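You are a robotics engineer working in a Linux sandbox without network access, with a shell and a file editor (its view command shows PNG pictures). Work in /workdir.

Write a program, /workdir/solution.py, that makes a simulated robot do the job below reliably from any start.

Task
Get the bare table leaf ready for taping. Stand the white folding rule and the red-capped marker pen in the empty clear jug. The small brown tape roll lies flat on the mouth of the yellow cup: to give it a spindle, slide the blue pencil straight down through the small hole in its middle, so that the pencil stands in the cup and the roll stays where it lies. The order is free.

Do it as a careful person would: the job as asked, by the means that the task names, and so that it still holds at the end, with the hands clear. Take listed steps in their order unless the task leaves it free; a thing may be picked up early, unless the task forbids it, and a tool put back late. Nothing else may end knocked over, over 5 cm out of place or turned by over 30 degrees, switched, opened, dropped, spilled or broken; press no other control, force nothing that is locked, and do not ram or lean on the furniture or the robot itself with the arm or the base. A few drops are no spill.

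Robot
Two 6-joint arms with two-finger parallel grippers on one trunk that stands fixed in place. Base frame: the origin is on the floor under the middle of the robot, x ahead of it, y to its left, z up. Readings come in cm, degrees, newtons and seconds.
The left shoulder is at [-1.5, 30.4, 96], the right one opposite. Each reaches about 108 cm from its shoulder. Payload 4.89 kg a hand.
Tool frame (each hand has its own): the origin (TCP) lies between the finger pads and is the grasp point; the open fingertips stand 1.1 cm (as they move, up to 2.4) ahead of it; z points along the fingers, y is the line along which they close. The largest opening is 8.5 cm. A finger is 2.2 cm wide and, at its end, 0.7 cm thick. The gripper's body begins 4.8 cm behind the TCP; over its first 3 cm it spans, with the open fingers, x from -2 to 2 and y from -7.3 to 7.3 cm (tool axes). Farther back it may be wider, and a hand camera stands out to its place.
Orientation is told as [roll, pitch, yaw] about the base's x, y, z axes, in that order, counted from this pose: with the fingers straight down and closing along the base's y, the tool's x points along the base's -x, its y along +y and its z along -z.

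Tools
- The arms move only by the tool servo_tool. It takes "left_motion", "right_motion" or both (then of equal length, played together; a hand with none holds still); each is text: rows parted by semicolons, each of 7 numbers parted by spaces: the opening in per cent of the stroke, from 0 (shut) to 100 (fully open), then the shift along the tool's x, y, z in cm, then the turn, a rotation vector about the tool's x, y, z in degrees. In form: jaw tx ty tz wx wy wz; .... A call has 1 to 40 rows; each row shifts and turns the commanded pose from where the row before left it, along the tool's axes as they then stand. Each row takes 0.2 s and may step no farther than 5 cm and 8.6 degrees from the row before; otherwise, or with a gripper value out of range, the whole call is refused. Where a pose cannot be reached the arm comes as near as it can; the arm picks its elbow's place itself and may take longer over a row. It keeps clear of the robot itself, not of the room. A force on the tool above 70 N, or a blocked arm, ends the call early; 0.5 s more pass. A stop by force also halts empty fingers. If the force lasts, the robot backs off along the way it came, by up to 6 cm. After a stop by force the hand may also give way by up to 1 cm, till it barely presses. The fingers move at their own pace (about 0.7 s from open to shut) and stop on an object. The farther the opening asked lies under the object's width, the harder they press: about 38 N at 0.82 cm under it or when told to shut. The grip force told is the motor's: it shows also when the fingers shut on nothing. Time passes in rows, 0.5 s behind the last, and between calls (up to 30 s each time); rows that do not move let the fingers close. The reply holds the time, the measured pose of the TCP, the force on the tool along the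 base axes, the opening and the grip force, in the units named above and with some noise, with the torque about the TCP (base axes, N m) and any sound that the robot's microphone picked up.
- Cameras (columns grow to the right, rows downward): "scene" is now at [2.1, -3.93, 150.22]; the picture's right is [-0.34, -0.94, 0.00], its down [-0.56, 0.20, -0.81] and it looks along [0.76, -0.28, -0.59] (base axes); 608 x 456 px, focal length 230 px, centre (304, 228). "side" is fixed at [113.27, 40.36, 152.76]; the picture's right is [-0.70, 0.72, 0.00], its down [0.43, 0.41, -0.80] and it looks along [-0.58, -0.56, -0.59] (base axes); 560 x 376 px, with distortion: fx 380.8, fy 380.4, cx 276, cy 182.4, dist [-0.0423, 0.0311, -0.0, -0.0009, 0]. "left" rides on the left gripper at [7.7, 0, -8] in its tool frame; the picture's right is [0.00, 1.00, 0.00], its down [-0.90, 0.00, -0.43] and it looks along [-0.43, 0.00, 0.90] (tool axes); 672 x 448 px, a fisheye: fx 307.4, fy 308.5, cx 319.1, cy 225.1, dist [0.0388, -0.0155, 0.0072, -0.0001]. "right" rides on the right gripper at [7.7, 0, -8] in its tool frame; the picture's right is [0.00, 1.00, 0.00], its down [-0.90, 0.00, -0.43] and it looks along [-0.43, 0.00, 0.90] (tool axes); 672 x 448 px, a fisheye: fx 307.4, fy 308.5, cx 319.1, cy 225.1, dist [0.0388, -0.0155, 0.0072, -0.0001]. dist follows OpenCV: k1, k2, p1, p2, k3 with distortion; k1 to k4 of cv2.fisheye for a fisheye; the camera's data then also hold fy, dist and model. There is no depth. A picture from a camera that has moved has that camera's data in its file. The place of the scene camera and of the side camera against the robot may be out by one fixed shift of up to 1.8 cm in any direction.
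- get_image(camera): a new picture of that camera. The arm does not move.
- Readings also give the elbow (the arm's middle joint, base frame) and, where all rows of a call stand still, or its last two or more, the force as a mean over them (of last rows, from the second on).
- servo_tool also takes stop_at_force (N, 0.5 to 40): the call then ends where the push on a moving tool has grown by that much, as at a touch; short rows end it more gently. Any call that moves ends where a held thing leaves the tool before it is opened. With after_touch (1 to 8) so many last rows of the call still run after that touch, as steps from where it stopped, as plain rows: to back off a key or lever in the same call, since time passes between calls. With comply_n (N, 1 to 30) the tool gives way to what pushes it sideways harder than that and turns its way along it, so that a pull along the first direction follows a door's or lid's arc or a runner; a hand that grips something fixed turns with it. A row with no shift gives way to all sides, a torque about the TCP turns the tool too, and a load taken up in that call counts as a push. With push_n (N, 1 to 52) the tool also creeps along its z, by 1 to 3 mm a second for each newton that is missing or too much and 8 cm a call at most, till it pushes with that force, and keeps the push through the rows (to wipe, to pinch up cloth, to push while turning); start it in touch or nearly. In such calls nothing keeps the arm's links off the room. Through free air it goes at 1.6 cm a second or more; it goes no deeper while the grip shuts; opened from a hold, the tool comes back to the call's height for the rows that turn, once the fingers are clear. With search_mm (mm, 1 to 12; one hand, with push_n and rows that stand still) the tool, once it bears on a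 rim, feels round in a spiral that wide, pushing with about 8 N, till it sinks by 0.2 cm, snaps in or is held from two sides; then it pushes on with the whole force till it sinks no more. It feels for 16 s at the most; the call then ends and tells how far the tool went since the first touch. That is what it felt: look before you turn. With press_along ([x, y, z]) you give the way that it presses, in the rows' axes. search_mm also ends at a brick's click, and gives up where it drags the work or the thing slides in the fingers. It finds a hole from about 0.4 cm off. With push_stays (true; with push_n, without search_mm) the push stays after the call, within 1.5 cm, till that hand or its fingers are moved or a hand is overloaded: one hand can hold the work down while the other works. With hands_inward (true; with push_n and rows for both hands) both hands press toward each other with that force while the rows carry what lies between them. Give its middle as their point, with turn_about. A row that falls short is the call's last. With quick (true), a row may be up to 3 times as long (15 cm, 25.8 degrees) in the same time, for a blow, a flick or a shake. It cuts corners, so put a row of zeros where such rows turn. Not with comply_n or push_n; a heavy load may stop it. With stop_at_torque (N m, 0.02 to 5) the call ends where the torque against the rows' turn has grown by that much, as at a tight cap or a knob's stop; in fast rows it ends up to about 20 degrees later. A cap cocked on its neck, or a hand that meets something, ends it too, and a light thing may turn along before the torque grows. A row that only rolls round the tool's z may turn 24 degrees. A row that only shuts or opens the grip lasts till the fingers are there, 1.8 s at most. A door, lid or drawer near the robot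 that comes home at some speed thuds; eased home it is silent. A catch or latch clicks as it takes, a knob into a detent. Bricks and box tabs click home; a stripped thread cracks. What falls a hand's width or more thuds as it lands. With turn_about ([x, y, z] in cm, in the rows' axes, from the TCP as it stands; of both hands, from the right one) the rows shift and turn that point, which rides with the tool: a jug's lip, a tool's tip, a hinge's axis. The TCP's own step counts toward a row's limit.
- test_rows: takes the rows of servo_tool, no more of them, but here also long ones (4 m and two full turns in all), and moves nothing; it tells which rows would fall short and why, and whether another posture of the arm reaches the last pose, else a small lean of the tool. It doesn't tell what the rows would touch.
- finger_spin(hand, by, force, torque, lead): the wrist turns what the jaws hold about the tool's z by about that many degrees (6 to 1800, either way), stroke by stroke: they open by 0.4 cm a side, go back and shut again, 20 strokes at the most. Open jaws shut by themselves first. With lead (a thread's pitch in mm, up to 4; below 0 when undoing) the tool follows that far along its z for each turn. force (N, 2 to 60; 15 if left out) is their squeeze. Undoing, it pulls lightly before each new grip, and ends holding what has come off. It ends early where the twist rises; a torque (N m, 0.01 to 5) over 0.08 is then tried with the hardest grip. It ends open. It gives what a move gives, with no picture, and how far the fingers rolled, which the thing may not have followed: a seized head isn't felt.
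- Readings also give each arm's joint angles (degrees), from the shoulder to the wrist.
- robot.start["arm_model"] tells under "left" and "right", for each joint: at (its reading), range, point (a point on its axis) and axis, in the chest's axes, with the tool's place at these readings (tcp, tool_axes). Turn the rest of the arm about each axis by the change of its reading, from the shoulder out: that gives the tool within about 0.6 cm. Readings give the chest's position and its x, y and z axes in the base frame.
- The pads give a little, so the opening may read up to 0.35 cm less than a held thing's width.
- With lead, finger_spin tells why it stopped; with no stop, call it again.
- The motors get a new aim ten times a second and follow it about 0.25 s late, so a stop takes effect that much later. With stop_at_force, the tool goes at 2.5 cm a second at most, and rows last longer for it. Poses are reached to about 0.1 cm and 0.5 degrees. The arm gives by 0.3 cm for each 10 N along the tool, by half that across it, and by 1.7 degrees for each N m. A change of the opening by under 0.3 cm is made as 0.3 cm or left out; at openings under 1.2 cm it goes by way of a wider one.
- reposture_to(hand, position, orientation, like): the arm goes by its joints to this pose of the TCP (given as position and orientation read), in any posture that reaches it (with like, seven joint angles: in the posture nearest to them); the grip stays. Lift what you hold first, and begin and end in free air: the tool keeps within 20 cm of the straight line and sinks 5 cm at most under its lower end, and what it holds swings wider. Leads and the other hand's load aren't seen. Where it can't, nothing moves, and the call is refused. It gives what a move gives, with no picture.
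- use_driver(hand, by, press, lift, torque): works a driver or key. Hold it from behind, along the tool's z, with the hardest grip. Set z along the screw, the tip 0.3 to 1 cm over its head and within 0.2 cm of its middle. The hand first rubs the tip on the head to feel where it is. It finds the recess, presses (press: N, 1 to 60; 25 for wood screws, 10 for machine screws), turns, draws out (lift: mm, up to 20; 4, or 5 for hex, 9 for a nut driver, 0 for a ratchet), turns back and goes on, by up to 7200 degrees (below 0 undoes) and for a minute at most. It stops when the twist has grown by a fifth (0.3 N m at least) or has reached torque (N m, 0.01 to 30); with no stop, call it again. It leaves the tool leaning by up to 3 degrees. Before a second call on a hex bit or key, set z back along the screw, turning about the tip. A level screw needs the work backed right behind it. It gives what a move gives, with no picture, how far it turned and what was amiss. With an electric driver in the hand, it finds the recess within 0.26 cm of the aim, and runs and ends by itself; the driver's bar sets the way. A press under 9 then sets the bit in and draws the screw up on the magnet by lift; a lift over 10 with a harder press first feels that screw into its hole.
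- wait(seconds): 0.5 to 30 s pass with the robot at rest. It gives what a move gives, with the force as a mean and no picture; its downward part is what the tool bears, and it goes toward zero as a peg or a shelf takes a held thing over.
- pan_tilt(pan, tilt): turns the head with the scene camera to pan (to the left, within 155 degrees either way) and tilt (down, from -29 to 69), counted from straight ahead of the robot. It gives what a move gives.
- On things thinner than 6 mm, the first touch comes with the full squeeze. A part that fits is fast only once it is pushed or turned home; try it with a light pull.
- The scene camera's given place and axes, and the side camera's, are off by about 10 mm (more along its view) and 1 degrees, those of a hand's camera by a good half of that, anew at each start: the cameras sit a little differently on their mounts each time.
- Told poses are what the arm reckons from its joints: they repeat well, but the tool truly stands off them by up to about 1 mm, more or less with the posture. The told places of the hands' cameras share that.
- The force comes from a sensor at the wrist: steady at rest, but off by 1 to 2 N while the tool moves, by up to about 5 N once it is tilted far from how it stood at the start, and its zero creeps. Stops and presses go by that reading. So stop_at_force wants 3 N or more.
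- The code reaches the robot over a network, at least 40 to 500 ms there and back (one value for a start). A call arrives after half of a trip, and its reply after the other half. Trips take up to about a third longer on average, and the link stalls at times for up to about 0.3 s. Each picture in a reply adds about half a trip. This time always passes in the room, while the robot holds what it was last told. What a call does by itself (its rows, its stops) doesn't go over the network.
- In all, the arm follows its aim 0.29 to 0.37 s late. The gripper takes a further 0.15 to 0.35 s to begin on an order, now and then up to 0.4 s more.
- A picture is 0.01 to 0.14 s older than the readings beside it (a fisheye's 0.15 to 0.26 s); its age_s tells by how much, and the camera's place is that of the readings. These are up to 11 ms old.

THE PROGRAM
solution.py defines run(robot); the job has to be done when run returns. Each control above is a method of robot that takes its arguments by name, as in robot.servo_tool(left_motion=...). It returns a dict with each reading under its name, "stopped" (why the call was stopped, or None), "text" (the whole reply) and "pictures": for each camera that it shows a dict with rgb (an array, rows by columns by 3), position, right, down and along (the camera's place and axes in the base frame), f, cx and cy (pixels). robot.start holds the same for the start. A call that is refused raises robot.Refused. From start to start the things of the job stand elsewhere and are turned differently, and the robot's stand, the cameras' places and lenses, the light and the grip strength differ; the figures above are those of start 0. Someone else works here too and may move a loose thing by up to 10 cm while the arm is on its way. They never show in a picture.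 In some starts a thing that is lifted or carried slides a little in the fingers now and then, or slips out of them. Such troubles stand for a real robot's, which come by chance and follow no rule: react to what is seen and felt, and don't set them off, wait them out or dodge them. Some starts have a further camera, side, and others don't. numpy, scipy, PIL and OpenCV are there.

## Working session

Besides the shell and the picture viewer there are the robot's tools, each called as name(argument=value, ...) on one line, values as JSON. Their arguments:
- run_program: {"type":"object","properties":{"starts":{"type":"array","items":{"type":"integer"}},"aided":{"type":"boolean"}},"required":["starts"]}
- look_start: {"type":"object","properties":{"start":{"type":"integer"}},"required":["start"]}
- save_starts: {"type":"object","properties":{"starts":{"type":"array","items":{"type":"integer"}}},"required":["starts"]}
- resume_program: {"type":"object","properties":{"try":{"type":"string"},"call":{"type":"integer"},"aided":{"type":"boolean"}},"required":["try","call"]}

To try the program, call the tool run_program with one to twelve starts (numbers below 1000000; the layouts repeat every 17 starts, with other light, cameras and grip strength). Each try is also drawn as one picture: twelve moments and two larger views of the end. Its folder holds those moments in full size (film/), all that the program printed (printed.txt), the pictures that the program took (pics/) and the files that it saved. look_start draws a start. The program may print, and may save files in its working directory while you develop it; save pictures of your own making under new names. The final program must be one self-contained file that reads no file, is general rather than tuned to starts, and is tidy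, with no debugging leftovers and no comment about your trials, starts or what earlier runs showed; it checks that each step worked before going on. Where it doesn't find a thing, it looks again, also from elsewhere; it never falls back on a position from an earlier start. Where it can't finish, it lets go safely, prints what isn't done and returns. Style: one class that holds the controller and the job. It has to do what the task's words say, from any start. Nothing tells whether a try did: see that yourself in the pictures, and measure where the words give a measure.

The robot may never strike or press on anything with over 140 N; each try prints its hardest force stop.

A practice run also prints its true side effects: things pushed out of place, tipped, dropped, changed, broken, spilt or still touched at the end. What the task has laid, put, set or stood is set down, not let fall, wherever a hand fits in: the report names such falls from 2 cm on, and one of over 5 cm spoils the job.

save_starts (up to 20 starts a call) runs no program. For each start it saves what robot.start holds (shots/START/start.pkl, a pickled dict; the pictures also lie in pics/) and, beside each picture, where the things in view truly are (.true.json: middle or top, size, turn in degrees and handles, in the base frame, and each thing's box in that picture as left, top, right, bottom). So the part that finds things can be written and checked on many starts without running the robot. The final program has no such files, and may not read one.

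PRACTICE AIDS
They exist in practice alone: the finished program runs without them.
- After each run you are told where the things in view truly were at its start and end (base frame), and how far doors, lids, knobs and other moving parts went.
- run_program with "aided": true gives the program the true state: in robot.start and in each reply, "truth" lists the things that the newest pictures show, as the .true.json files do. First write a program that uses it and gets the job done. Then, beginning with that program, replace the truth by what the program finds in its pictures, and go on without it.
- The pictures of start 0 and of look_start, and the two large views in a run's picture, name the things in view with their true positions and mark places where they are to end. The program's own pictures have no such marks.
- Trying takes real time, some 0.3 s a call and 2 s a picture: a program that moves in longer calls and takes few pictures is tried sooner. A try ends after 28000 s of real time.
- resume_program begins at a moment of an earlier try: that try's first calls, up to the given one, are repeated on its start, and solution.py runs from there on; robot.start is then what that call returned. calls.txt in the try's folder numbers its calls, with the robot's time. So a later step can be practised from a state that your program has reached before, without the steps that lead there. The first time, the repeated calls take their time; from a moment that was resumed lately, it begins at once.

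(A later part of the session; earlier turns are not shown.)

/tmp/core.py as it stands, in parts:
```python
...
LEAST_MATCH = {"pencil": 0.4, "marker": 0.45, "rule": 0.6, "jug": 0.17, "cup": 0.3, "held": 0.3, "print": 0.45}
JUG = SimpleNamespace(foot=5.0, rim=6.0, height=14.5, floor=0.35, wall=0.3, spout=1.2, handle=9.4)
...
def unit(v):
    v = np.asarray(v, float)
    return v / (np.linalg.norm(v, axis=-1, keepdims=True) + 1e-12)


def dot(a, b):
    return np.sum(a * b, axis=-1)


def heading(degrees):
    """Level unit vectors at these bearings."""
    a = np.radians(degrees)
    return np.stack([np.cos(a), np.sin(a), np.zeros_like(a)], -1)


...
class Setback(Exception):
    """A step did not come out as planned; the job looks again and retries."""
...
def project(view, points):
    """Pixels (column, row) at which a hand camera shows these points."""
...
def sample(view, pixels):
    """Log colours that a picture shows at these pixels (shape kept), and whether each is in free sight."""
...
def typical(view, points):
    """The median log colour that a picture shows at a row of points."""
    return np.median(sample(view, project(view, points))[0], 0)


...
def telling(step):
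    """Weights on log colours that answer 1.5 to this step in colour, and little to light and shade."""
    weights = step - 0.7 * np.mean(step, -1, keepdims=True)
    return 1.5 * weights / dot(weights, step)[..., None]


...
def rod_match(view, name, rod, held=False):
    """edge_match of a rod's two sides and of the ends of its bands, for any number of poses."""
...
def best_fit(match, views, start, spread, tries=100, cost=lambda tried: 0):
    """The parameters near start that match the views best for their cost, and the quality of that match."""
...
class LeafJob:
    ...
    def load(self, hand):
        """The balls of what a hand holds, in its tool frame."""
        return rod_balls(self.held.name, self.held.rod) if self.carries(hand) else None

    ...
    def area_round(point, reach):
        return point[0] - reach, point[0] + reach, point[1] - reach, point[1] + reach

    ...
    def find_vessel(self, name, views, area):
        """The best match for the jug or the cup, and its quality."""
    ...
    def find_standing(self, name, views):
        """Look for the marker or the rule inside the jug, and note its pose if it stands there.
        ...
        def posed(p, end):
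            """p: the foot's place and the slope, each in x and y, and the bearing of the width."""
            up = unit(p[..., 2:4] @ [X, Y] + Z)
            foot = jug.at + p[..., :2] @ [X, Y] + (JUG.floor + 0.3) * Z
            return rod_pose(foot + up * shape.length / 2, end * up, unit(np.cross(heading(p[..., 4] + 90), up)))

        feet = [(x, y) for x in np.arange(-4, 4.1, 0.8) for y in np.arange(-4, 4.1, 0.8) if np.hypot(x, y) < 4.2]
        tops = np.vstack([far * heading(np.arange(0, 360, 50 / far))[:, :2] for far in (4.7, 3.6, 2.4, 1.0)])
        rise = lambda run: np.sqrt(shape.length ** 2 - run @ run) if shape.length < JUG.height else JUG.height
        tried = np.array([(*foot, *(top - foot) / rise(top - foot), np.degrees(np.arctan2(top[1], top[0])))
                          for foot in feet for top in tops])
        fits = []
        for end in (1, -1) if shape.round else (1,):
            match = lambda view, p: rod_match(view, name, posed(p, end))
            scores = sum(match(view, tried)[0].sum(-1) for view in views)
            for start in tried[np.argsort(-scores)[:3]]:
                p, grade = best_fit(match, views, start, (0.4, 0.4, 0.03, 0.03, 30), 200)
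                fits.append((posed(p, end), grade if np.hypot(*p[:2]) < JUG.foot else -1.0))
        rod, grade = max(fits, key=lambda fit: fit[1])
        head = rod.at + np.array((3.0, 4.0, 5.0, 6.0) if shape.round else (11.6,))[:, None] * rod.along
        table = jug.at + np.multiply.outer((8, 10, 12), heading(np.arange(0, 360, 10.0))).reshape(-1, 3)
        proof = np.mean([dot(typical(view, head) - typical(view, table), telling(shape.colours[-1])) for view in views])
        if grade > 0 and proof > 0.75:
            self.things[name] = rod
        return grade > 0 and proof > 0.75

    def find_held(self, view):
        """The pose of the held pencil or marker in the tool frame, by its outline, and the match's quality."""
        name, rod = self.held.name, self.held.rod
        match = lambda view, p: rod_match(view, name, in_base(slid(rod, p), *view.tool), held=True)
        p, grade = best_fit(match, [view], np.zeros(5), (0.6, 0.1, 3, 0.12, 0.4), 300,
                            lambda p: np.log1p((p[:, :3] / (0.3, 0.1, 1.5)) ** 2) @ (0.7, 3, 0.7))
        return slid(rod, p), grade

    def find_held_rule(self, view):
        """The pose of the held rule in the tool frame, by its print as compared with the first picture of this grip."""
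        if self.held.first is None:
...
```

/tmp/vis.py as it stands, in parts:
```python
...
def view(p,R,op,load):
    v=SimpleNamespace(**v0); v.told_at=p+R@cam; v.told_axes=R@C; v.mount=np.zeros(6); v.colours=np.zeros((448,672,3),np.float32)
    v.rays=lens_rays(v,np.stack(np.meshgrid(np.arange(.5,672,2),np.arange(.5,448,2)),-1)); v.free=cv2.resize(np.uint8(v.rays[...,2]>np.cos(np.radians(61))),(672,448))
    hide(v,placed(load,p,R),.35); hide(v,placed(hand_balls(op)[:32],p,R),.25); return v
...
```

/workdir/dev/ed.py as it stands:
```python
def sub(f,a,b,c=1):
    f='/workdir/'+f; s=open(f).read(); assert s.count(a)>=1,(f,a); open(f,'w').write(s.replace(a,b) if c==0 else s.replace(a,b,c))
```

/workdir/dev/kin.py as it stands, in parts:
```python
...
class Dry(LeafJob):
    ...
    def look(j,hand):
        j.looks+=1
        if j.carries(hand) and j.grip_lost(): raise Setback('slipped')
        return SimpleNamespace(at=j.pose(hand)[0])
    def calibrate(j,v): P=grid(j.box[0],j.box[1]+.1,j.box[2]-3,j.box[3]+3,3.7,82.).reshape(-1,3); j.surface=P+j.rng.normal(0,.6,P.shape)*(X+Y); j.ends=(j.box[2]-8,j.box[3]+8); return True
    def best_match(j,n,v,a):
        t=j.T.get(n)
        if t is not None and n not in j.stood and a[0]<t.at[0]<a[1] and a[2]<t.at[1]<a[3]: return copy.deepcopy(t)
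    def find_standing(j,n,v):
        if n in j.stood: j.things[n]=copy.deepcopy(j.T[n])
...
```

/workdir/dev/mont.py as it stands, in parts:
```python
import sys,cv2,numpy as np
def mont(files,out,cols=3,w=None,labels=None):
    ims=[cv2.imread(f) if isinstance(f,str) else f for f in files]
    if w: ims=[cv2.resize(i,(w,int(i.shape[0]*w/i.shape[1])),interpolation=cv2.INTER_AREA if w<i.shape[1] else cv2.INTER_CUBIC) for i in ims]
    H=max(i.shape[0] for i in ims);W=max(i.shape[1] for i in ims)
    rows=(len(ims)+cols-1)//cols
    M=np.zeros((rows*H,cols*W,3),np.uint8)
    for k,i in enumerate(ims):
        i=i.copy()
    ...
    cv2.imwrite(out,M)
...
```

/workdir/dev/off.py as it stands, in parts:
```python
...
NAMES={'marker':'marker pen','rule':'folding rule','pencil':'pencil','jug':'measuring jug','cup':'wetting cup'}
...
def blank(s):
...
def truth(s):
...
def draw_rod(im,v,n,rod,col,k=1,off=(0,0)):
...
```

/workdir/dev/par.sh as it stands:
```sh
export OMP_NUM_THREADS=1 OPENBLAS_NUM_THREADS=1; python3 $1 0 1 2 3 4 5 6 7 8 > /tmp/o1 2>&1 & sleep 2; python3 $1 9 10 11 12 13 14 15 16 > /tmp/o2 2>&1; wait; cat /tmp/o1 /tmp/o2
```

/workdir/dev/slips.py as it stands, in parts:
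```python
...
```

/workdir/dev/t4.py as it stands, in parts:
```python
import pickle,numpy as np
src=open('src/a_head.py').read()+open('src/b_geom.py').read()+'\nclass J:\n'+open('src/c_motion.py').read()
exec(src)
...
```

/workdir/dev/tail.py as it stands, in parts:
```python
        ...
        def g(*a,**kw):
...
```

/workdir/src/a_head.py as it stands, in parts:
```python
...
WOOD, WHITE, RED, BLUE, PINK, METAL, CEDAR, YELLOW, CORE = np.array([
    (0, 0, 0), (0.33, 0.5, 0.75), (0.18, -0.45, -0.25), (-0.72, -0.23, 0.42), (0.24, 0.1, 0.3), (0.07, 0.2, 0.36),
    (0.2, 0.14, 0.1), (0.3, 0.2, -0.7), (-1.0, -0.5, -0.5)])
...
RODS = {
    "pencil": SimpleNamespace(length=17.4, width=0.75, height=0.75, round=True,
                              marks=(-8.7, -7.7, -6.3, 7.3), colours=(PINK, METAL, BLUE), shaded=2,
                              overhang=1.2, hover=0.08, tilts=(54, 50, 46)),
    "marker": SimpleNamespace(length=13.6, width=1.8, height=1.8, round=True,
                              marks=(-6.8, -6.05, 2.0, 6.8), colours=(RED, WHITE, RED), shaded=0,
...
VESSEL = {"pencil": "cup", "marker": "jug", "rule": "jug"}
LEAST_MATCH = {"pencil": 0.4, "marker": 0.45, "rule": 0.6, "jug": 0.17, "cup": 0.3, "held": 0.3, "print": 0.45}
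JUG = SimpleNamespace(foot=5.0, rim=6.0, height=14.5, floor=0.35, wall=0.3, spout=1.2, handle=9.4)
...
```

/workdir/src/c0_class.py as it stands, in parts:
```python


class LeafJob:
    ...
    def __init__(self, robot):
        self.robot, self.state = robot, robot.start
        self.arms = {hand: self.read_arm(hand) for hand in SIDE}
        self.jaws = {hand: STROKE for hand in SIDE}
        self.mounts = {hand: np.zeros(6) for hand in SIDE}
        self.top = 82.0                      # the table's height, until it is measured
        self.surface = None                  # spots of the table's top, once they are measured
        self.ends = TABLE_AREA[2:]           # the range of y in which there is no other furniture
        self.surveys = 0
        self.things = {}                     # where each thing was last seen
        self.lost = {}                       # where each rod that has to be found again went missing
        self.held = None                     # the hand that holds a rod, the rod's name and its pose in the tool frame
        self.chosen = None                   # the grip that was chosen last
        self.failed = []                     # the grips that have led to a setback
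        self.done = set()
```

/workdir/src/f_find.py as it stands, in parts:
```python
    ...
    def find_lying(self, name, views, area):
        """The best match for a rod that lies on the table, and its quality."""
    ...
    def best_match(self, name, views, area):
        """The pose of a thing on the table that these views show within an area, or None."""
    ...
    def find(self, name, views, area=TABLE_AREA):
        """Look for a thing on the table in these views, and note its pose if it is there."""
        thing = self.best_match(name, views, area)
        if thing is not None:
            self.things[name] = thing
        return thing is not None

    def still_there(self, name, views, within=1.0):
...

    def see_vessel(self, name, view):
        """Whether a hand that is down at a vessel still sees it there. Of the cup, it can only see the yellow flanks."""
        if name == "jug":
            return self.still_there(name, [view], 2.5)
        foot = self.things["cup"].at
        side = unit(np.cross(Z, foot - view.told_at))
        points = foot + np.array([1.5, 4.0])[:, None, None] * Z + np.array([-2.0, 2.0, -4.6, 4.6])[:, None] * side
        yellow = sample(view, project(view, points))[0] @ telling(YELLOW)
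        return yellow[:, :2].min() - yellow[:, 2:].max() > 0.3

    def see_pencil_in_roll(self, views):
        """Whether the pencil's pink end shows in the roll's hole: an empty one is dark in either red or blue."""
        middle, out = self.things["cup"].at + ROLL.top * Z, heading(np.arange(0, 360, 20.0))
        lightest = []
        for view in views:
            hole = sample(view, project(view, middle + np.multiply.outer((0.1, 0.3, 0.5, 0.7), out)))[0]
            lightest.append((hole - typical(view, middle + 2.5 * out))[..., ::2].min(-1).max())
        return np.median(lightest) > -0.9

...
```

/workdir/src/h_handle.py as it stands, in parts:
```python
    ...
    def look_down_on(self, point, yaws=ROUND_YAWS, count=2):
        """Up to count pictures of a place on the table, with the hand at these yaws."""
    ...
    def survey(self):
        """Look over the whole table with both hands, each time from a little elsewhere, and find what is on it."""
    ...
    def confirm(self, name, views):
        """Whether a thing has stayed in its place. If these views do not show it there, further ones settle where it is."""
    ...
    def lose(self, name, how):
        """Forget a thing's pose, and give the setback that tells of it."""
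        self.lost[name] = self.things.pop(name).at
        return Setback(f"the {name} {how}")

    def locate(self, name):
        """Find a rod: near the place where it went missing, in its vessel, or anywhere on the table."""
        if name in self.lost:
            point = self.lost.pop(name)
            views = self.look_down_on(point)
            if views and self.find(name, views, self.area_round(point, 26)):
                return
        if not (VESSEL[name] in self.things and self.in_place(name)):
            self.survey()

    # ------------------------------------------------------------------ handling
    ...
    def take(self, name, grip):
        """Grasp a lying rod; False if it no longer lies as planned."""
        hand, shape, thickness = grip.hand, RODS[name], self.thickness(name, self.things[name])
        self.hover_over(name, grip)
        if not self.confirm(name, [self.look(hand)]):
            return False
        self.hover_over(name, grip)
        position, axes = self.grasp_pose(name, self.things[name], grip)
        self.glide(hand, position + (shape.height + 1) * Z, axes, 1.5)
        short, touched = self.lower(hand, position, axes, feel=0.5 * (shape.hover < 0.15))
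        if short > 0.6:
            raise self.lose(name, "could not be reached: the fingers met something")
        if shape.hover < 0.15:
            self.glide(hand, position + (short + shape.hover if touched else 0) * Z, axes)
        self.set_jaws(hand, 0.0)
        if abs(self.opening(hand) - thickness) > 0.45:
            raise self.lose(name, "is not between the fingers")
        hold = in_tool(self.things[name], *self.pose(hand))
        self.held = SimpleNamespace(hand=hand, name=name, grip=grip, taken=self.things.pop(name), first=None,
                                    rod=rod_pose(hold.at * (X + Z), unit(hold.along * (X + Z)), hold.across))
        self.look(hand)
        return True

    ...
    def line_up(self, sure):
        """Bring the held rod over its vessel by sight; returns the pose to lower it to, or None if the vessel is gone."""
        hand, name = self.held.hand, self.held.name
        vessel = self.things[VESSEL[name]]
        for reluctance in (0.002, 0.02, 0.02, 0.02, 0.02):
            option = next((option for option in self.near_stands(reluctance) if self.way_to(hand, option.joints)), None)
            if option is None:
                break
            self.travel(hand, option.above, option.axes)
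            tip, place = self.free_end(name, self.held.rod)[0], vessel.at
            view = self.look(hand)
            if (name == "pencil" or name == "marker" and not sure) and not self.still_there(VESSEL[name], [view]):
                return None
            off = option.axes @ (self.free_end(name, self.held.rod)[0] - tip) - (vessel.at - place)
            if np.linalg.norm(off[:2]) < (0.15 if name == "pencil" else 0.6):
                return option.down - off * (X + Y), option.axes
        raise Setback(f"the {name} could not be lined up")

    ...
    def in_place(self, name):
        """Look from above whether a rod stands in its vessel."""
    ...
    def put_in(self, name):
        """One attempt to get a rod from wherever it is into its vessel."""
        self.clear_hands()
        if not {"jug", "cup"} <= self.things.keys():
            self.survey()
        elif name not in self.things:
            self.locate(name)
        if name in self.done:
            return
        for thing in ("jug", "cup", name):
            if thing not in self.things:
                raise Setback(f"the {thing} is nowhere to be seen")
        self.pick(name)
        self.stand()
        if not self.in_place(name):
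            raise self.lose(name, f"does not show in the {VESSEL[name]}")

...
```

run_program(starts=[35,43,46,47,48,49,50,51,52,53,54,55], aided=true)

```text
start 35: the program ran to its end; ended at 406 s after 179 calls; force stops 0; side effects: none; picture: runs/015_start35/film.png
truly, at the start (base frame, cm): marker pen middle [52.9, 3.0, 82.9], turned -73.0 degrees; measuring jug middle [71.6, -14.6, 89.2], turned 145.0 degrees; folding rule middle [74.7, -47.3, 83.7], turned 138.0 degrees; pencil middle [74.0, 37.9, 82.4], turned -144.0 degrees; wetting cup middle [56.6, 15.8, 90.3], turned -44.0 degrees; small tape roll middle [56.6, 15.8, 99.3], turned -44.0 degrees
truly, at the end (base frame, cm): marker pen middle [75.1, -17.1, 88.8], turned -36.0 degrees; measuring jug middle [71.6, -14.6, 89.2], turned 145.0 degrees; folding rule middle [68.9, -16.7, 94.1], turned -160.0 degrees; pencil middle [56.8, 15.8, 91.0], turned -172.0 degrees; wetting cup middle [56.6, 15.8, 90.3], turned -44.0 degrees; brown trimmed offcut middle [41.4, -82.2, 86.1], turned 90.0 degrees; pale trimmed offcut middle [52.8, -82.2, 86.1], turned 90.0 degrees

start 43: the program ran to its end; ended at 344 s after 150 calls; force stops 0; side effects: none; picture: runs/015_start43/film.png
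truly, at the start (base frame, cm): marker pen middle [51.0, 17.1, 82.9], turned -49.0 degrees; measuring jug middle [68.0, 8.5, 89.2], turned 18.0 degrees; folding rule middle [64.6, -28.3, 83.7], turned -143.0 degrees; pencil middle [51.8, 52.5, 82.4], turned -22.0 degrees; wetting cup middle [68.7, 25.0, 90.3], turned -148.0 degrees; small tape roll middle [68.7, 25.0, 99.3], turned -148.0 degrees
truly, at the end (base frame, cm): marker pen middle [67.8, 10.6, 89.1], turned -120.0 degrees; measuring jug middle [68.0, 8.4, 89.2], turned 18.0 degrees; folding rule middle [64.7, 4.5, 94.1], turned -120.0 degrees; pencil middle [69.0, 25.0, 91.0], turned -173.0 degrees; wetting cup middle [68.7, 25.0, 90.3], turned -148.0 degrees
slid pencil 0.6; slid rule 1.1

start 46: the program ran to its end; ended at 379 s after 173 calls; force stops 0; side effects: none; picture: runs/015_start46/film.png
truly, at the start (base frame, cm): marker pen middle [65.5, 6.8, 82.9], turned 96.0 degrees; measuring jug middle [77.8, -16.2, 89.2], turned 27.0 degrees; folding rule middle [61.8, -38.0, 83.7], turned -38.0 degrees; pencil middle [59.8, 48.4, 82.4], turned 159.0 degrees; wetting cup middle [64.1, 34.2, 90.3], turned -90.0 degrees; small tape roll middle [64.1, 34.2, 99.3], turned -90.0 degrees
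truly, at the end (base frame, cm): marker pen middle [78.9, -18.8, 89.1], turned 141.0 degrees; measuring jug middle [77.8, -16.2, 89.2], turned 28.0 degrees; folding rule middle [72.6, -16.1, 94.1], turned -11.0 degrees; pencil middle [64.3, 33.9, 91.0], turned 111.0 degrees; wetting cup middle [64.1, 34.2, 90.3], turned -90.0 degrees; small tape roll middle [64.1, 34.2, 99.3], turned -90.0 degrees; brown trimmed offcut middle [46.4, -82.2, 86.1], turned 90.0 degrees

start 47: the program ran to its end; ended at 367 s after 172 calls; force stops 0; side effects: none; picture: runs/015_start47/film.png
truly, at the start (base frame, cm): marker pen middle [52.7, -26.5, 82.9], turned -148.0 degrees; measuring jug middle [68.9, -44.7, 89.2], turned -79.0 degrees; folding rule middle [48.8, -48.7, 83.7], turned 87.0 degrees; pencil middle [48.4, 22.0, 82.4], turned 130.0 degrees; wetting cup middle [64.6, -2.4, 90.3], turned 165.0 degrees; small tape roll middle [64.6, -2.4, 99.3], turned 165.0 degrees
truly, at the end (base frame, cm): marker pen middle [70.2, -41.6, 89.0], turned -135.0 degrees; measuring jug middle [68.9, -44.7, 89.2], turned -79.0 degrees; folding rule middle [64.9, -45.2, 94.2], turned -156.0 degrees; pencil middle [64.5, -2.2, 91.0], turned 106.0 degrees; wetting cup middle [64.6, -2.4, 90.3], turned 165.0 degrees; brown trimmed offcut middle [36.4, -77.2, 86.1], turned 90.0 degrees; pale trimmed offcut middle [47.8, -77.2, 86.1], turned 90.0 degrees; short tan trimmed offcut middle [59.3, -77.2, 86.1], turned 90.0 degrees

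start 48: the program ran to its end; ended at 371 s after 155 calls; force stops 0; side effects: none; picture: runs/015_start48/film.png
truly, at the start (base frame, cm): marker pen middle [57.0, -31.3, 82.9], turned 83.0 degrees; measuring jug middle [79.1, -14.7, 89.2], turned 90.0 degrees; folding rule middle [70.6, -30.5, 83.7], turned 92.0 degrees; pencil middle [81.0, 25.9, 82.4], turned -35.0 degrees; wetting cup middle [59.9, 8.2, 90.3], turned -169.0 degrees; small tape roll middle [59.9, 8.2, 99.3], turned -169.0 degrees
truly, at the end (base frame, cm): marker pen middle [81.3, -18.2, 89.1], turned 135.0 degrees; measuring jug middle [79.1, -14.7, 89.2], turned 90.0 degrees; folding rule middle [81.1, -12.5, 94.2], turned -116.0 degrees; pencil middle [60.1, 8.5, 91.0], turned -166.0 degrees; wetting cup middle [59.9, 8.2, 90.3], turned -169.0 degrees; brown trimmed offcut middle [46.4, -82.2, 86.1], turned 90.0 degrees

start 49: the program ran to its end; ended at 338 s after 162 calls; force stops 0; side effects: none; picture: runs/015_start49/film.png
truly, at the start (base frame, cm): marker pen middle [57.1, 8.2, 82.9], turned 73.0 degrees; measuring jug middle [73.5, -13.5, 89.2], turned -162.0 degrees; folding rule middle [56.8, -30.5, 83.7], turned 154.0 degrees; pencil middle [72.7, 21.6, 82.4], turned 158.0 degrees; wetting cup middle [75.4, 7.6, 90.3], turned 82.0 degrees; small tape roll middle [75.4, 7.6, 99.3], turned 81.0 degrees
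truly, at the end (base frame, cm): marker pen middle [77.0, -15.0, 89.1], turned 133.0 degrees; measuring jug middle [73.5, -13.5, 89.2], turned -162.0 degrees; folding rule middle [71.0, -11.9, 94.1], turned -15.0 degrees; pencil middle [75.3, 7.9, 91.0], turned -87.0 degrees; wetting cup middle [75.4, 7.6, 90.3], turned 82.0 degrees; brown trimmed offcut middle [41.4, -77.2, 86.1], turned 90.0 degrees; pale trimmed offcut middle [52.8, -77.2, 86.1], turned 90.0 degrees

start 50: the program ran to its end; ended at 442 s after 170 calls; force stops 0; side effects: none; picture: runs/015_start50/film.png
truly, at the start (base frame, cm): marker pen middle [63.8, 4.4, 82.9], turned 86.0 degrees; measuring jug middle [77.9, 6.0, 89.2], turned 127.0 degrees; folding rule middle [60.9, -31.2, 83.7], turned 106.0 degrees; pencil middle [66.1, 46.2, 82.4], turned 136.0 degrees; wetting cup middle [83.7, 46.5, 90.3], turned 151.0 degrees
truly, at the end (base frame, cm): marker pen middle [81.6, 5.7, 89.1], turned -164.0 degrees; measuring jug middle [77.9, 6.0, 89.2], turned 127.0 degrees; folding rule middle [74.8, 5.7, 94.1], turned 170.0 degrees; pencil middle [83.8, 46.3, 91.0], turned 119.0 degrees; wetting cup middle [83.7, 46.5, 90.3], turned 151.0 degrees; brown trimmed offcut middle [46.4, -82.2, 86.1], turned 90.0 degrees

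start 51: the program ran to its end; ended at 382 s after 182 calls; force stops 0; side effects: none; picture: runs/015_start51/film.png
truly, at the start (base frame, cm): marker pen middle [65.1, -20.1, 82.9], turned -91.0 degrees; measuring jug middle [78.6, -34.6, 89.2], turned -83.0 degrees; folding rule middle [64.3, -55.7, 83.7], turned -39.0 degrees; pencil middle [74.6, 16.3, 82.4], turned -44.0 degrees; wetting cup middle [80.6, -4.0, 90.3], turned 52.0 degrees
truly, at the end (base frame, cm): marker pen middle [80.2, -31.0, 89.1], turned -132.0 degrees; measuring jug middle [78.6, -34.6, 89.2], turned -82.0 degrees; folding rule middle [74.3, -33.5, 94.1], turned 5.0 degrees; pencil middle [80.8, -4.0, 91.0], turned 179.0 degrees; wetting cup middle [80.6, -4.0, 90.3], turned 52.0 degrees; brown trimmed offcut middle [46.4, -82.2, 86.1], turned 90.0 degrees
slip x1

start 52: the program ran to its end; ended at 336 s after 162 calls; force stops 0; side effects: none; picture: runs/015_start52/film.png
truly, at the start (base frame, cm): marker pen middle [52.9, 3.0, 82.9], turned -73.0 degrees; measuring jug middle [71.6, -14.5, 89.2], turned 145.0 degrees; folding rule middle [74.7, -47.3, 83.7], turned 138.0 degrees; pencil middle [74.0, 37.9, 82.4], turned -144.0 degrees; wetting cup middle [56.6, 15.8, 90.3], turned -44.0 degrees; small tape roll middle [56.6, 15.8, 99.3], turned -44.0 degrees
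truly, at the end (base frame, cm): marker pen middle [74.1, -17.6, 89.0], turned -55.0 degrees; measuring jug middle [71.6, -14.5, 89.2], turned 145.0 degrees; folding rule middle [68.8, -14.1, 94.2], turned 165.0 degrees; pencil middle [56.8, 15.9, 91.0], turned 177.0 degrees; wetting cup middle [56.6, 15.8, 90.3], turned -44.0 degrees; brown trimmed offcut middle [41.4, -82.2, 86.1], turned 90.0 degrees; pale trimmed offcut middle [52.8, -82.2, 86.1], turned 90.0 degrees

start 53: the program ran to its end; ended at 460 s after 214 calls; force stops 0; side effects: none; picture: runs/015_start53/film.png
truly, at the start (base frame, cm): marker pen middle [75.5, -17.4, 82.9], turned -115.0 degrees; measuring jug middle [59.2, -26.3, 89.2], turned 141.0 degrees; folding rule middle [61.4, -58.9, 83.7], turned -74.0 degrees; pencil middle [82.2, 30.9, 82.4], turned 83.0 degrees; wetting cup middle [52.4, 6.1, 90.3], turned -151.0 degrees; small tape roll middle [52.4, 6.1, 99.3], turned -151.0 degrees
truly, at the end (base frame, cm): marker pen middle [60.9, -29.5, 88.9], turned -75.0 degrees; measuring jug middle [59.2, -26.3, 89.2], turned 141.0 degrees; folding rule middle [56.6, -25.4, 94.2], turned -24.0 degrees; pencil middle [52.5, 5.8, 91.0], turned 86.0 degrees; wetting cup middle [52.4, 6.1, 90.3], turned -151.0 degrees
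slip x2

start 54: the program ran to its end; ended at 465 s after 225 calls; force stops 0; side effects: none; picture: runs/015_start54/film.png
truly, at the start (base frame, cm): marker pen middle [63.2, 24.2, 82.9], turned -95.0 degrees; measuring jug middle [75.8, -0.7, 89.2], turned 71.0 degrees; folding rule middle [57.9, -19.1, 83.7], turned 114.0 degrees; pencil middle [73.2, 50.3, 82.4], turned -148.0 degrees; wetting cup middle [82.8, 21.8, 90.3], turned 76.0 degrees
truly, at the end (base frame, cm): marker pen middle [78.0, -1.1, 89.1], turned -164.0 degrees; measuring jug middle [75.8, -0.7, 89.2], turned 71.0 degrees; folding rule middle [71.2, -1.9, 94.1], turned -179.0 degrees; pencil middle [82.5, 21.8, 91.0], turned 23.0 degrees; wetting cup middle [82.8, 21.8, 90.3], turned 76.0 degrees
slip x3; Setback: the rule does not show in the jug. x1; slid rule 0.8

start 55: the program ran to its end; ended at 362 s after 163 calls; force stops 0; side effects: none; picture: runs/015_start55/film.png
truly, at the start (base frame, cm): marker pen middle [57.7, -7.3, 82.9], turned 117.0 degrees; measuring jug middle [71.4, -30.0, 89.2], turned 80.0 degrees; folding rule middle [59.5, -59.5, 83.7], turned 10.0 degrees; pencil middle [52.0, 29.8, 82.4], turned -117.0 degrees; wetting cup middle [59.9, 15.0, 90.3], turned -176.0 degrees; small tape roll middle [59.9, 15.0, 99.3], turned -176.0 degrees
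truly, at the end (base frame, cm): marker pen middle [73.6, -30.0, 89.1], turned 28.0 degrees; measuring jug middle [71.4, -30.0, 89.2], turned 80.0 degrees; folding rule middle [67.1, -31.3, 94.1], turned -178.0 degrees; pencil middle [60.2, 15.1, 91.0], turned -171.0 degrees; wetting cup middle [59.9, 15.0, 90.3], turned -176.0 degrees; brown trimmed offcut middle [41.4, -82.2, 86.1], turned 90.0 degrees; pale trimmed offcut middle [52.8, -82.2, 86.1], turned 90.0 degrees
slip x1
```

```bash
cd /workdir/dev; python3 slips.py 015; cat > t17.py <<'EOF'
from off import *
import core
V,E=load(sys.argv[1]); b=[]; j=blank(0)
for e in E:
    if e['kind']=='find_standing' and e['args'][0]=='rule':
        j.things=pickle.loads(pickle.dumps(e['things'])); j.top=e['top']; vs=[V[k] for k in e['views']]
        bf=core.best_fit; G=[]
        def spy(*a,**k):
            r=bf(*a,**k); G.append(r); return r
        core.best_fit=spy; print(e['result'],j.find_standing('rule',vs),[(g[0].round(2),round(g[1],2)) for g in G]); core.best_fit=bf
        rod=j.things.get('rule'); print(vs[0].truth.get('folding rule'))
        for v in vs:
            im=np.ascontiguousarray(v.rgb[...,::-1]); 
            if rod is not None: draw_rod(im,v,'rule',rod,(0,0,255))
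            c=project(v,v.things['jug'].at+14*Z).astype(int); b.append(cv2.getRectSubPix(im,(280,280),tuple(map(float,c))))
cv2.imwrite('/tmp/a.png',np.hstack(b))
EOF
python3 t17.py 015_start54
```

```text
5_start51 p*28:(-0,7)
5_start53 p12:(-0,-0) m6:(-0,-0)
5_start54 m8:(-1,-0) m6:(-0,-0) m6:(-0,-0)
5_start55 m9:(1,0)
False False [(array([  3.19,   3.36,  -0.25,  -0.43, -75.96]), np.float64(0.26)), (array([  1.17,   3.01,  -0.14,  -0.39, -94.67]), np.float64(0.32)), (array([  -0.56,   -2.2 ,   -0.23,    0.1 , -168.79]), np.float64(0.27))]
{'name': 'folding rule', 'centre': [71.2, -1.9, 94.1], 'size': [23.5, 1.7, 3.4], 'yaw': -179.0, 'tilt': 90, 'foot_top_z': [82.4, 105.8]}
True True [(array([  2.72,   2.93,  -0.23,  -0.4 , -80.92]), np.float64(0.27)), (array([   1.13,    3.19,   -0.14,   -0.39, -100.52]), np.float64(0.34)), (array([  -1.62,    0.1 ,   -0.19,    0.  , -173.81]), np.float64(0.44))]
{'name': 'folding rule', 'centre': [71.2, -1.9, 94.1], 'size': [23.5, 1.7, 3.4], 'yaw': -179.0, 'tilt': 90, 'foot_top_z': [82.4, 105.8]}
```

View /tmp/a.png

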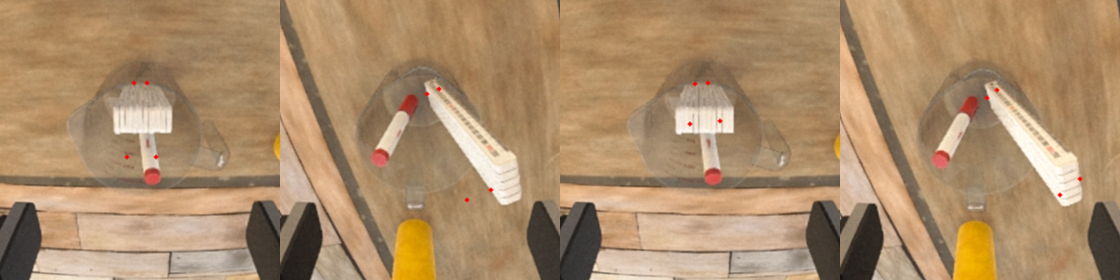

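```bash
cd /workdir/dev; python3 - <<'EOF'
from ed import sub
s=open('/workdir/src/f_find.py').read()
i=s.index('        fits = []\n        for end in (1, -1) if shape.round'); k=s.index('    def find_held(')
s=s[:i]+'''        table = jug.at + np.multiply.outer((8, 10, 12), heading(np.arange(0, 360, 10.0))).reshape(-1, 3)
        head, fits = np.array((3.0, 4.0, 5.0, 6.0) if shape.round else (11.6,))[:, None], []
        for end in (1, -1) if shape.round else (1,):
            match = lambda view, p: rod_match(view, name, posed(p, end))
            scores = sum(match(view, tried)[0].sum(-1) for view in views)
            for start in tried[np.argsort(-scores)[:3 if shape.round else 6]]:
                p, grade = best_fit(match, views, start, (0.4, 0.4, 0.03, 0.03, 30), 200)
                rod = posed(p, end)
                colour = np.mean([typical(view, rod.at + head * rod.along) - typical(view, table) for view in views], 0)
                if np.hypot(*p[:2]) < JUG.foot and dot(colour, telling(shape.colours[-1])) > 0.75:
                    fits.append((rod, grade))
        if fits:
            self.things[name] = max(fits, key=lambda fit: fit[1])[0]
        return bool(fits)

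'''+s[k:]
open('/workdir/src/f_find.py','w').write(s)
EOF
cat > t18.py <<'EOF'
from off import *
import core
runs=sorted(os.path.basename(p) for p in glob.glob('../runs/01[0-9]_*') if os.path.exists(p+'/rec.pkl') and not p.endswith('011_start5'))
runs=runs[int(sys.argv[1])//9::2]; C={}
for run in runs:
    V,E=load(run); j=blank(int(run.split('start')[1])); seen=set()
    for e in E:
        if e['kind']=='find_standing' and e['args'][0]!='pencil':
            n=e['args'][0]; vs=[V[k] for k in e['views']]; t=[v.truth.get(NAMES[n]) for v in vs if NAMES[n] in v.truth]
            true=bool(t) and 87<t[0]['centre'][2] or bool(e['result'])
            if (n,true) in seen: continue
            seen.add((n,true))
            for m in ([n] if n=='rule' else ['marker','rule']):
                j.things=pickle.loads(pickle.dumps(e['things'])); j.top=e['top']; j.things.pop(m,None)
                k=(m,true and m==n,j.find_standing(m,vs)); C[k]=C.get(k,0)+1
                if k[1]!=k[2]: print(run,k,len(vs))
print(C)
EOF
bash par.sh t18.py
```

```text
012_start9 ('rule', False, True) 3
{('marker', True, True): 22, ('rule', False, False): 21, ('rule', True, True): 22, ('rule', False, True): 1}
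{('marker', True, True): 20, ('rule', False, False): 21, ('rule', True, True): 20, ('marker', False, False): 1}
```

```bash
cd /workdir/dev; python3 - <<'EOF'
from ed import sub
sub('src/f_find.py','''                colour = np.mean([typical(view, rod.at + head * rod.along) - typical(view, table) for view in views], 0)
                if np.hypot(*p[:2]) < JUG.foot and dot(colour, telling(shape.colours[-1])) > 0.75:
''','''                colours = [typical(view, rod.at + head * rod.along) - typical(view, table) for view in views]
                proof = (np.median if shape.round else np.min)(colours @ telling(shape.colours[-1]))
                if np.hypot(*p[:2]) < JUG.foot and proof > 0.6:
''')
EOF
bash par.sh t18.py; sed -n '/choose_grasp (pencil/,/let_go/p' ../runs/015_start51/log.txt | cut -c1-170
```

```text
{('marker', True, True): 22, ('rule', False, False): 22, ('rule', True, True): 22}
{('marker', True, True): 20, ('rule', False, False): 21, ('rule', True, True): 20, ('marker', False, False): 1}
  61.6 [38] choose_grasp (pencil) = ({hand=left end=-1 tilt=54 inset=1.20}, None)
  93.5 [43] find_lying pencil [12] = ({at=[74.72 16.24 82.38] along=[0.72 -0.69 0.00]}, 0.68)
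  93.5 [43] confirm (pencil, 1 views) = True
  99.0    STOP stopped in row 14 (left  [[-0.3, 0.6, 0.7]]
 102.3 [45] lower (left, [68.35 22.36 84.41], M) = (-0.19, stopped in r) 3.39
 106.9 [51] find_held [13] = ({at=[3.59 0.05 8.33] along=[0.58 0.00 0.81]}, 0.67)
 106.9 [38] take (pencil, {hand=left end=-1 tilt=54 inset=1.20}) = True
 111.9 [54] find_held [14] = ({at=[3.59 0.04 8.33] along=[0.58 0.00 0.81]}, 0.62)
 111.9    STOP stopped in row 28 (left hand): the held thing left the tool; the commanded pose is now the measured one [[0.4, 0.6, 0.5]]
 111.9    SOUND [55] ['heard: thud']
 118.4 [0] put_in (pencil) SETBACK the left hand stopped: stopped in row 28 (left hand): the held thing left the tool; the commanded pose is now the measured one
 125.9    TRUTH [59] pencil None -> [79.7, 21.6, 82.4] -125.0 36
 130.5 [62] find_lying pencil [15, 16] = ({at=[79.77 21.43 82.38] along=[-0.58 -0.82 0.00]}, 0.87)
 130.5 [56] locate (pencil) = None
 130.5 [62] choose_grasp (pencil) = ({hand=left end=-1 tilt=0 inset=7.60}, {at=[79.77 21.43 82.38] along=[-0.09 -1.00 0.00]})
 138.9 [66] find_lying pencil [17] = ({at=[79.78 21.55 82.38] along=[-0.58 -0.82 0.00]}, 0.83)
 138.9 [66] confirm (pencil, 1 views) = True
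 144.3    STOP stopped in row 17 (left  [[0.4, -0.4, 0.9]]
 148.5 [68] lower (left, [79.78 21.55 84.53], M) = (-0.25, stopped in r) 3.33
 153.0 [74] find_held [18] = ({at=[-0.06 0.01 2.00] along=[1.00 -0.01 0.01]}, 0.47)
 153.0 [62] take (pencil, {hand=left end=-1 tilt=0 inset=7.60}) = True
 160.2    STOP stopped in row 13 (left  [[0.6, -0.3, 0.7]]
 163.6 [76] lower (left, [79.77 21.43 84.53], M) = (-0.16, stopped in r) 0.7
 168.8 [78] let_go () = None
 168.8 [80] choose_grasp (pencil) = ({hand=left end=-1 tilt=54 inset=1.20}, None)
 175.2    TRUTH [84] pencil None -> [79.7, 21.4, 82.4] -96.0 54
 175.2 [84] find_lying pencil [19] = ({at=[79.81 21.40 82.38] along=[-0.10 -1.00 0.00]}, 0.79)
 175.2 [84] confirm (pencil, 1 views) = True
 180.6    STOP stopped in row 15 (left  [[0.3, -1.2, -0.2]]
 184.2 [86] lower (left, [80.66 30.19 84.41], M) = (-0.18, stopped in r) 3.39
 188.7 [92] find_held [20] = ({at=[3.57 0.04 8.26] along=[0.59 0.01 0.81]}, 0.76)
 188.7 [80] take (pencil, {hand=left end=-1 tilt=54 inset=1.20}) = True
 193.8 [95] find_held [21] = ({at=[3.58 0.03 8.28] along=[0.59 0.01 0.81]}, 0.73)
 201.0 [98] find_held [22] = ({at=[3.43 0.11 8.17] along=[0.58 0.02 0.81]}, 0.76)
 201.0 [98] find_vessel cup [22] = ({at=[80.70 -4.03 82.00]}, 0.77)
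 201.0 [98] confirm (cup, 1 views) = True
 204.5 [101] find_held [23] = ({at=[3.44 0.09 8.20] along=[0.58 0.01 0.81]}, 0.63)
 204.5 [101] find_vessel cup [23] = ({at=[80.73 -4.04 82.00]}, 0.86)
 204.5 [98] line_up (False) = ([78.75 -4.00 103.04], M)
 212.3 [101] lower (left, [78.75 -4.00 103.04], M) = (-0.17, None) 0.77
 213.4 [104] find_held [24] = ({at=[3.17 0.06 8.32] along=[0.55 0.00 0.84]}, 0.06)
 213.4 [104] see_vessel cup [24] = True
 218.8 [104] let_go () = None
```

```bash
cd /workdir/dev; cat > marg.py <<'EOF'
from off import *
Q={}
for p in sorted(glob.glob('../runs/'+(sys.argv[1] if len(sys.argv)>1 else '01[3-9]')+'*/rec.pkl')):
    rec=pickle.load(open(p,'rb')); run=p.split('/')[2]; L=[e for e in rec if e['kind']=='look']
    for e in rec:
        if e['kind'] in('find_lying','find_vessel'):
            n=e['args'][0]; th,g=e['result']; T=None
            for k in e['views']:
                T=next((t for t in L[k]['truth'] or [] if t['name']==NAMES[n]),T)
            err=np.nan
            if T is not None:
                c=np.array(T['centre'],float)
                if n=='jug': c=c-1.45*heading(np.float64(T['yaw']))
                err=np.linalg.norm((c-th.at)[:2])
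            Q.setdefault((n,'survey' if len(e['views'])>7 else 'one' if len(e['views'])==1 else 'few'),[]).append((g,err,run[2:]))
for k,v in sorted(Q.items()):
    good=sorted((round(float(g),2),r) for g,e,r in v if e<1.0); bad=sorted(((round(float(g),2),round(float(e),1),r) for g,e,r in v if e>=1.0),reverse=True)
    print(k,len(v),'good',[g for g,_ in good[:4]],good[0][1] if good else '','err95 %.2f'%np.percentile([e for g,e,r in v if e<1],95),'bad',len(bad),bad[:3])
EOF
python3 marg.py
```

```text
('cup', 'few') 29 good [0.7, 0.72, 0.72, 0.73] 5_start49 err95 0.23 bad 0 []
('cup', 'one') 64 good [0.62, 0.7, 0.71, 0.77] 3_start10 err95 0.31 bad 0 []
('cup', 'survey') 41 good [0.6, 0.65, 0.66, 0.68] 4_start38 err95 0.26 bad 0 []
('jug', 'few') 74 good [0.28, 0.29, 0.32, 0.33] 3_start13 err95 0.25 bad 0 []
('jug', 'one') 151 good [0.11, 0.16, 0.17, 0.18] 5_start50 err95 0.33 bad 10 [(0.28, 6.9, '4_start44'), (0.17, 7.0, '5_start48'), (0.17, 2.3, '4_start36')]
('jug', 'survey') 41 good [0.25, 0.28, 0.28, 0.3] 4_start39 err95 0.22 bad 0 []
('marker', 'few') 8 good [0.56, 0.69, 0.69, 0.71] 5_start53 err95 0.32 bad 2 [(0.22, 3.0, '4_start35'), (0.1, 61.9, '4_start41')]
('marker', 'one') 42 good [0.56, 0.56, 0.57, 0.6] 4_start44 err95 0.30 bad 0 []
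('marker', 'survey') 41 good [0.55, 0.56, 0.57, 0.57] 5_start35 err95 0.31 bad 12 [(0.19, 90.2, '4_start41'), (0.19, 89.6, '4_start41'), (0.19, 89.5, '4_start41')]
('pencil', 'few') 7 good [0.71, 0.73, 0.74, 0.74] 4_start42 err95 0.23 bad 0 []
('pencil', 'one') 47 good [0.57, 0.61, 0.63, 0.68] 5_start49 err95 0.23 bad 0 []
('pencil', 'survey') 29 good [0.48, 0.49, 0.51, 0.53] 4_start40 err95 0.29 bad 0 []
('rule', 'few') 13 good [0.71, 0.75, 0.78, 0.83] 5_start47 err95 0.19 bad 2 [(0.5, 26.3, '5_start54'), (0.27, 22.3, '4_start41')]
('rule', 'one') 38 good [0.76, 0.77, 0.78, 0.78] 5_start54 err95 0.30 bad 2 [(0.59, 4.7, '3_start13'), (0.54, 9.0, '5_start47')]
('rule', 'survey') 41 good [0.67, 0.69, 0.72, 0.73] 5_start55 err95 0.28 bad 4 [(0.44, 59.5, '4_start41'), (0.41, 18.0, '4_start41'), (0.37, 64.9, '4_start41')]
```

```bash
cd /workdir/dev; cat > t22.py <<'EOF'
from off import *
runs=sorted(os.path.basename(p) for p in glob.glob('../runs/01[45]_*'))[int(sys.argv[1])//9::2]; C={}
for run in runs:
    V,E=load(run); j=blank(0)
    for e in E:
        if e['kind']=='find_lying' and len(e['views'])==1:
            v=V[e['views'][0]]; j.things=pickle.loads(pickle.dumps(e['things'])); j.top=e['top']
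            for n in ('jug','cup'):
                last=j.things[n].at; d=np.linalg.norm((last-v.tool[0])[:2])
                if d<36:
                    t,g=j.find_vessel(n,[v],j.area_round(last,12)); err=np.linalg.norm(t.at-last)
                    k=(n,'near' if d<24 else 'far','none' if g<LEAST_MATCH[n] else 'ok' if err<1.5 else 'alarm'); C[k]=C.get(k,0)+1
                    if k[2]=='alarm': print(run,n,'d %.0f err %.1f g %.2f'%(d,err,g))
print(sorted(C.items()))
EOF
bash par.sh t22.py
```

```text
014_start44 jug d 21 err 4.7 g 0.20
015_start35 jug d 26 err 9.0 g 0.20
015_start52 jug d 22 err 13.4 g 0.18
015_start52 jug d 26 err 8.3 g 0.17
[(('cup', 'far', 'none'), 15), (('cup', 'near', 'none'), 19), (('jug', 'far', 'alarm'), 2), (('jug', 'far', 'none'), 2), (('jug', 'far', 'ok'), 17), (('jug', 'near', 'alarm'), 2), (('jug', 'near', 'none'), 7), (('jug', 'near', 'ok'), 5)]
014_start35 jug d 26 err 9.0 g 0.18
014_start41 jug d 22 err 7.3 g 0.39
015_start53 jug d 16 err 2.5 g 0.19
[(('cup', 'far', 'none'), 13), (('cup', 'near', 'none'), 18), (('jug', 'far', 'alarm'), 1), (('jug', 'far', 'ok'), 14), (('jug', 'near', 'alarm'), 2), (('jug', 'near', 'none'), 2), (('jug', 'near', 'ok'), 9)]
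```

```bash
cd /workdir/dev; python3 - <<'EOF'
from ed import sub
s=open('/workdir/src/f_find.py').read()
i=s.index('    def see_vessel'); k=s.index('    def see_pencil_in_roll')
s=s[:i]+'''    def see_vessel(self, name, view):
        """Whether a picture from low down shows a vessel in its place; None where it does not tell.

        From there the roll's core is hidden, so the cup is told by its yellow.
        """
        foot = self.things[name].at
        if name == "jug":
            jug = self.best_match(name, [view], self.area_round(foot, 12))
            return jug and bool(np.linalg.norm(jug.at - foot) < 2.0)
        side = unit(np.cross(Z, foot - view.told_at))
        points = foot + np.array([2.0, 4.5])[:, None, None] * Z + np.array([-2.0, 2.0, -4.6, 4.6])[:, None] * side
        colours, free = sample(view, project(view, points))
        yellow = colours @ telling(YELLOW)
        return bool(yellow[:, :2].min() - yellow[:, 2:].max() > 0.3) if free.all() else None

'''+s[k:]
open('/workdir/src/f_find.py','w').write(s)
sub('src/h_handle.py','''        if not self.confirm(name, [self.look(hand)]):
            return False
''','''        view = self.look(hand)
        near = [vessel for vessel in ("jug", "cup") if np.linalg.norm(self.things[vessel].at - view.tool[0]) < 30]
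        doubtful = [vessel for vessel in near if self.see_vessel(vessel, view) is False]
        if not (self.confirm(name, [view]) and all(self.confirm(vessel, []) for vessel in doubtful)):
            return False
''')
sub('src/f_find.py','''        """Look for a thing on the table in these views, and note its pose if it is there."""
        thing = self.best_match(name, views, area)
        if thing is not None:
            self.things[name] = thing
        return thing is not None
''','''        """Look for a thing on the table in these views; note its pose if it is there, else the likeliest place."""
        thing, grade = (self.find_lying if name in RODS else self.find_vessel)(name, views, area)
        if grade >= LEAST_MATCH[name]:
            self.things[name] = thing
            self.hints.pop(name, None)
        else:
            self.hints[name] = thing.at
        return grade >= LEAST_MATCH[name]
''')
sub('src/c0_class.py',"self.lost = {}                       # where each rod that has to be found again went missing","self.hints = {}                      # where to look first for each thing that is missing")
sub('src/h_handle.py',"self.lost[","self.hints[",0)
sub('src/h_handle.py','''        """Find a rod: near the place where it went missing, in its vessel, or anywhere on the table."""
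        if name in self.lost:
            point = self.lost.pop(name)
            views = self.look_down_on(point)
            if views and self.find(name, views, self.area_round(point, 26)):
                return
        if not (VESSEL[name] in self.things and self.in_place(name)):
            self.survey()
''','''        """Find a thing that is missing: at the likeliest place, in its vessel, or anywhere on the table."""
        if name in self.hints:
            point = self.hints.pop(name)
            views = self.look_down_on(point)
            if views and self.find(name, views, self.area_round(point, 26 if name in RODS else 15)):
                return
        if not (VESSEL.get(name) in self.things and self.in_place(name)):
            self.survey()
        if name not in self.things.keys() | self.done:
            raise Setback(f"the {name} is nowhere to be seen")
''')
sub('src/h_handle.py','''        if not {"jug", "cup"} <= self.things.keys():
            self.survey()
        elif name not in self.things:
            self.locate(name)
        if name in self.done:
            return
        for thing in ("jug", "cup", name):
            if thing not in self.things:
                raise Setback(f"the {thing} is nowhere to be seen")
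''','''        for thing in ("jug", "cup", name):
            if thing not in self.things:
                self.locate(thing)
        if name in self.done:
            return
''')
sub('src/a_head.py','"marker": 0.45','"marker": 0.4')
sub('dev/kin.py','''    def best_match(j,n,v,a):
        t=j.T.get(n)
        if t is not None and n not in j.stood and a[0]<t.at[0]<a[1] and a[2]<t.at[1]<a[3]: return copy.deepcopy(t)
''','''    def find_lying(j,n,v,a):
        t=j.T.get(n)
        if t is not None and n not in j.stood and a[0]<t.at[0]<a[1] and a[2]<t.at[1]<a[3]: return copy.deepcopy(t),1.
        return SimpleNamespace(at=np.array([70,10,82.])),0.
    find_vessel=find_lying
''')
EOF
cat > t22.py <<'EOF'
from off import *
runs=sorted(os.path.basename(p) for p in glob.glob('../runs/01[345]_*'))[int(sys.argv[1])//9::2]; C={}
for run in runs:
    V,E=load(run); j=blank(0)
    for e in E:
        if e['kind']=='find_lying' and len(e['views'])==1 or e['kind']=='see_vessel':
            v=V[e['views'][0]]; j.things=pickle.loads(pickle.dumps(e['things'])); j.top=e['top']
            for n in ('cup',) if e['kind']=='find_lying' else e['args'][:1]:
                if np.linalg.norm(j.things[n].at-v.tool[0])<30: k=(n,e['kind'],j.see_vessel(n,v)); C[k]=C.get(k,0)+1
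print(C)
EOF
bash par.sh t22.py
```

```text
{('cup', 'see_vessel', True): 15, ('cup', 'find_lying', True): 9, ('jug', 'see_vessel', True): 25, ('cup', 'find_lying', None): 16, ('jug', 'see_vessel', None): 3}
{('cup', 'find_lying', None): 17, ('cup', 'see_vessel', True): 14, ('jug', 'see_vessel', True): 21, ('jug', 'see_vessel', None): 7, ('cup', 'find_lying', True): 12}
```

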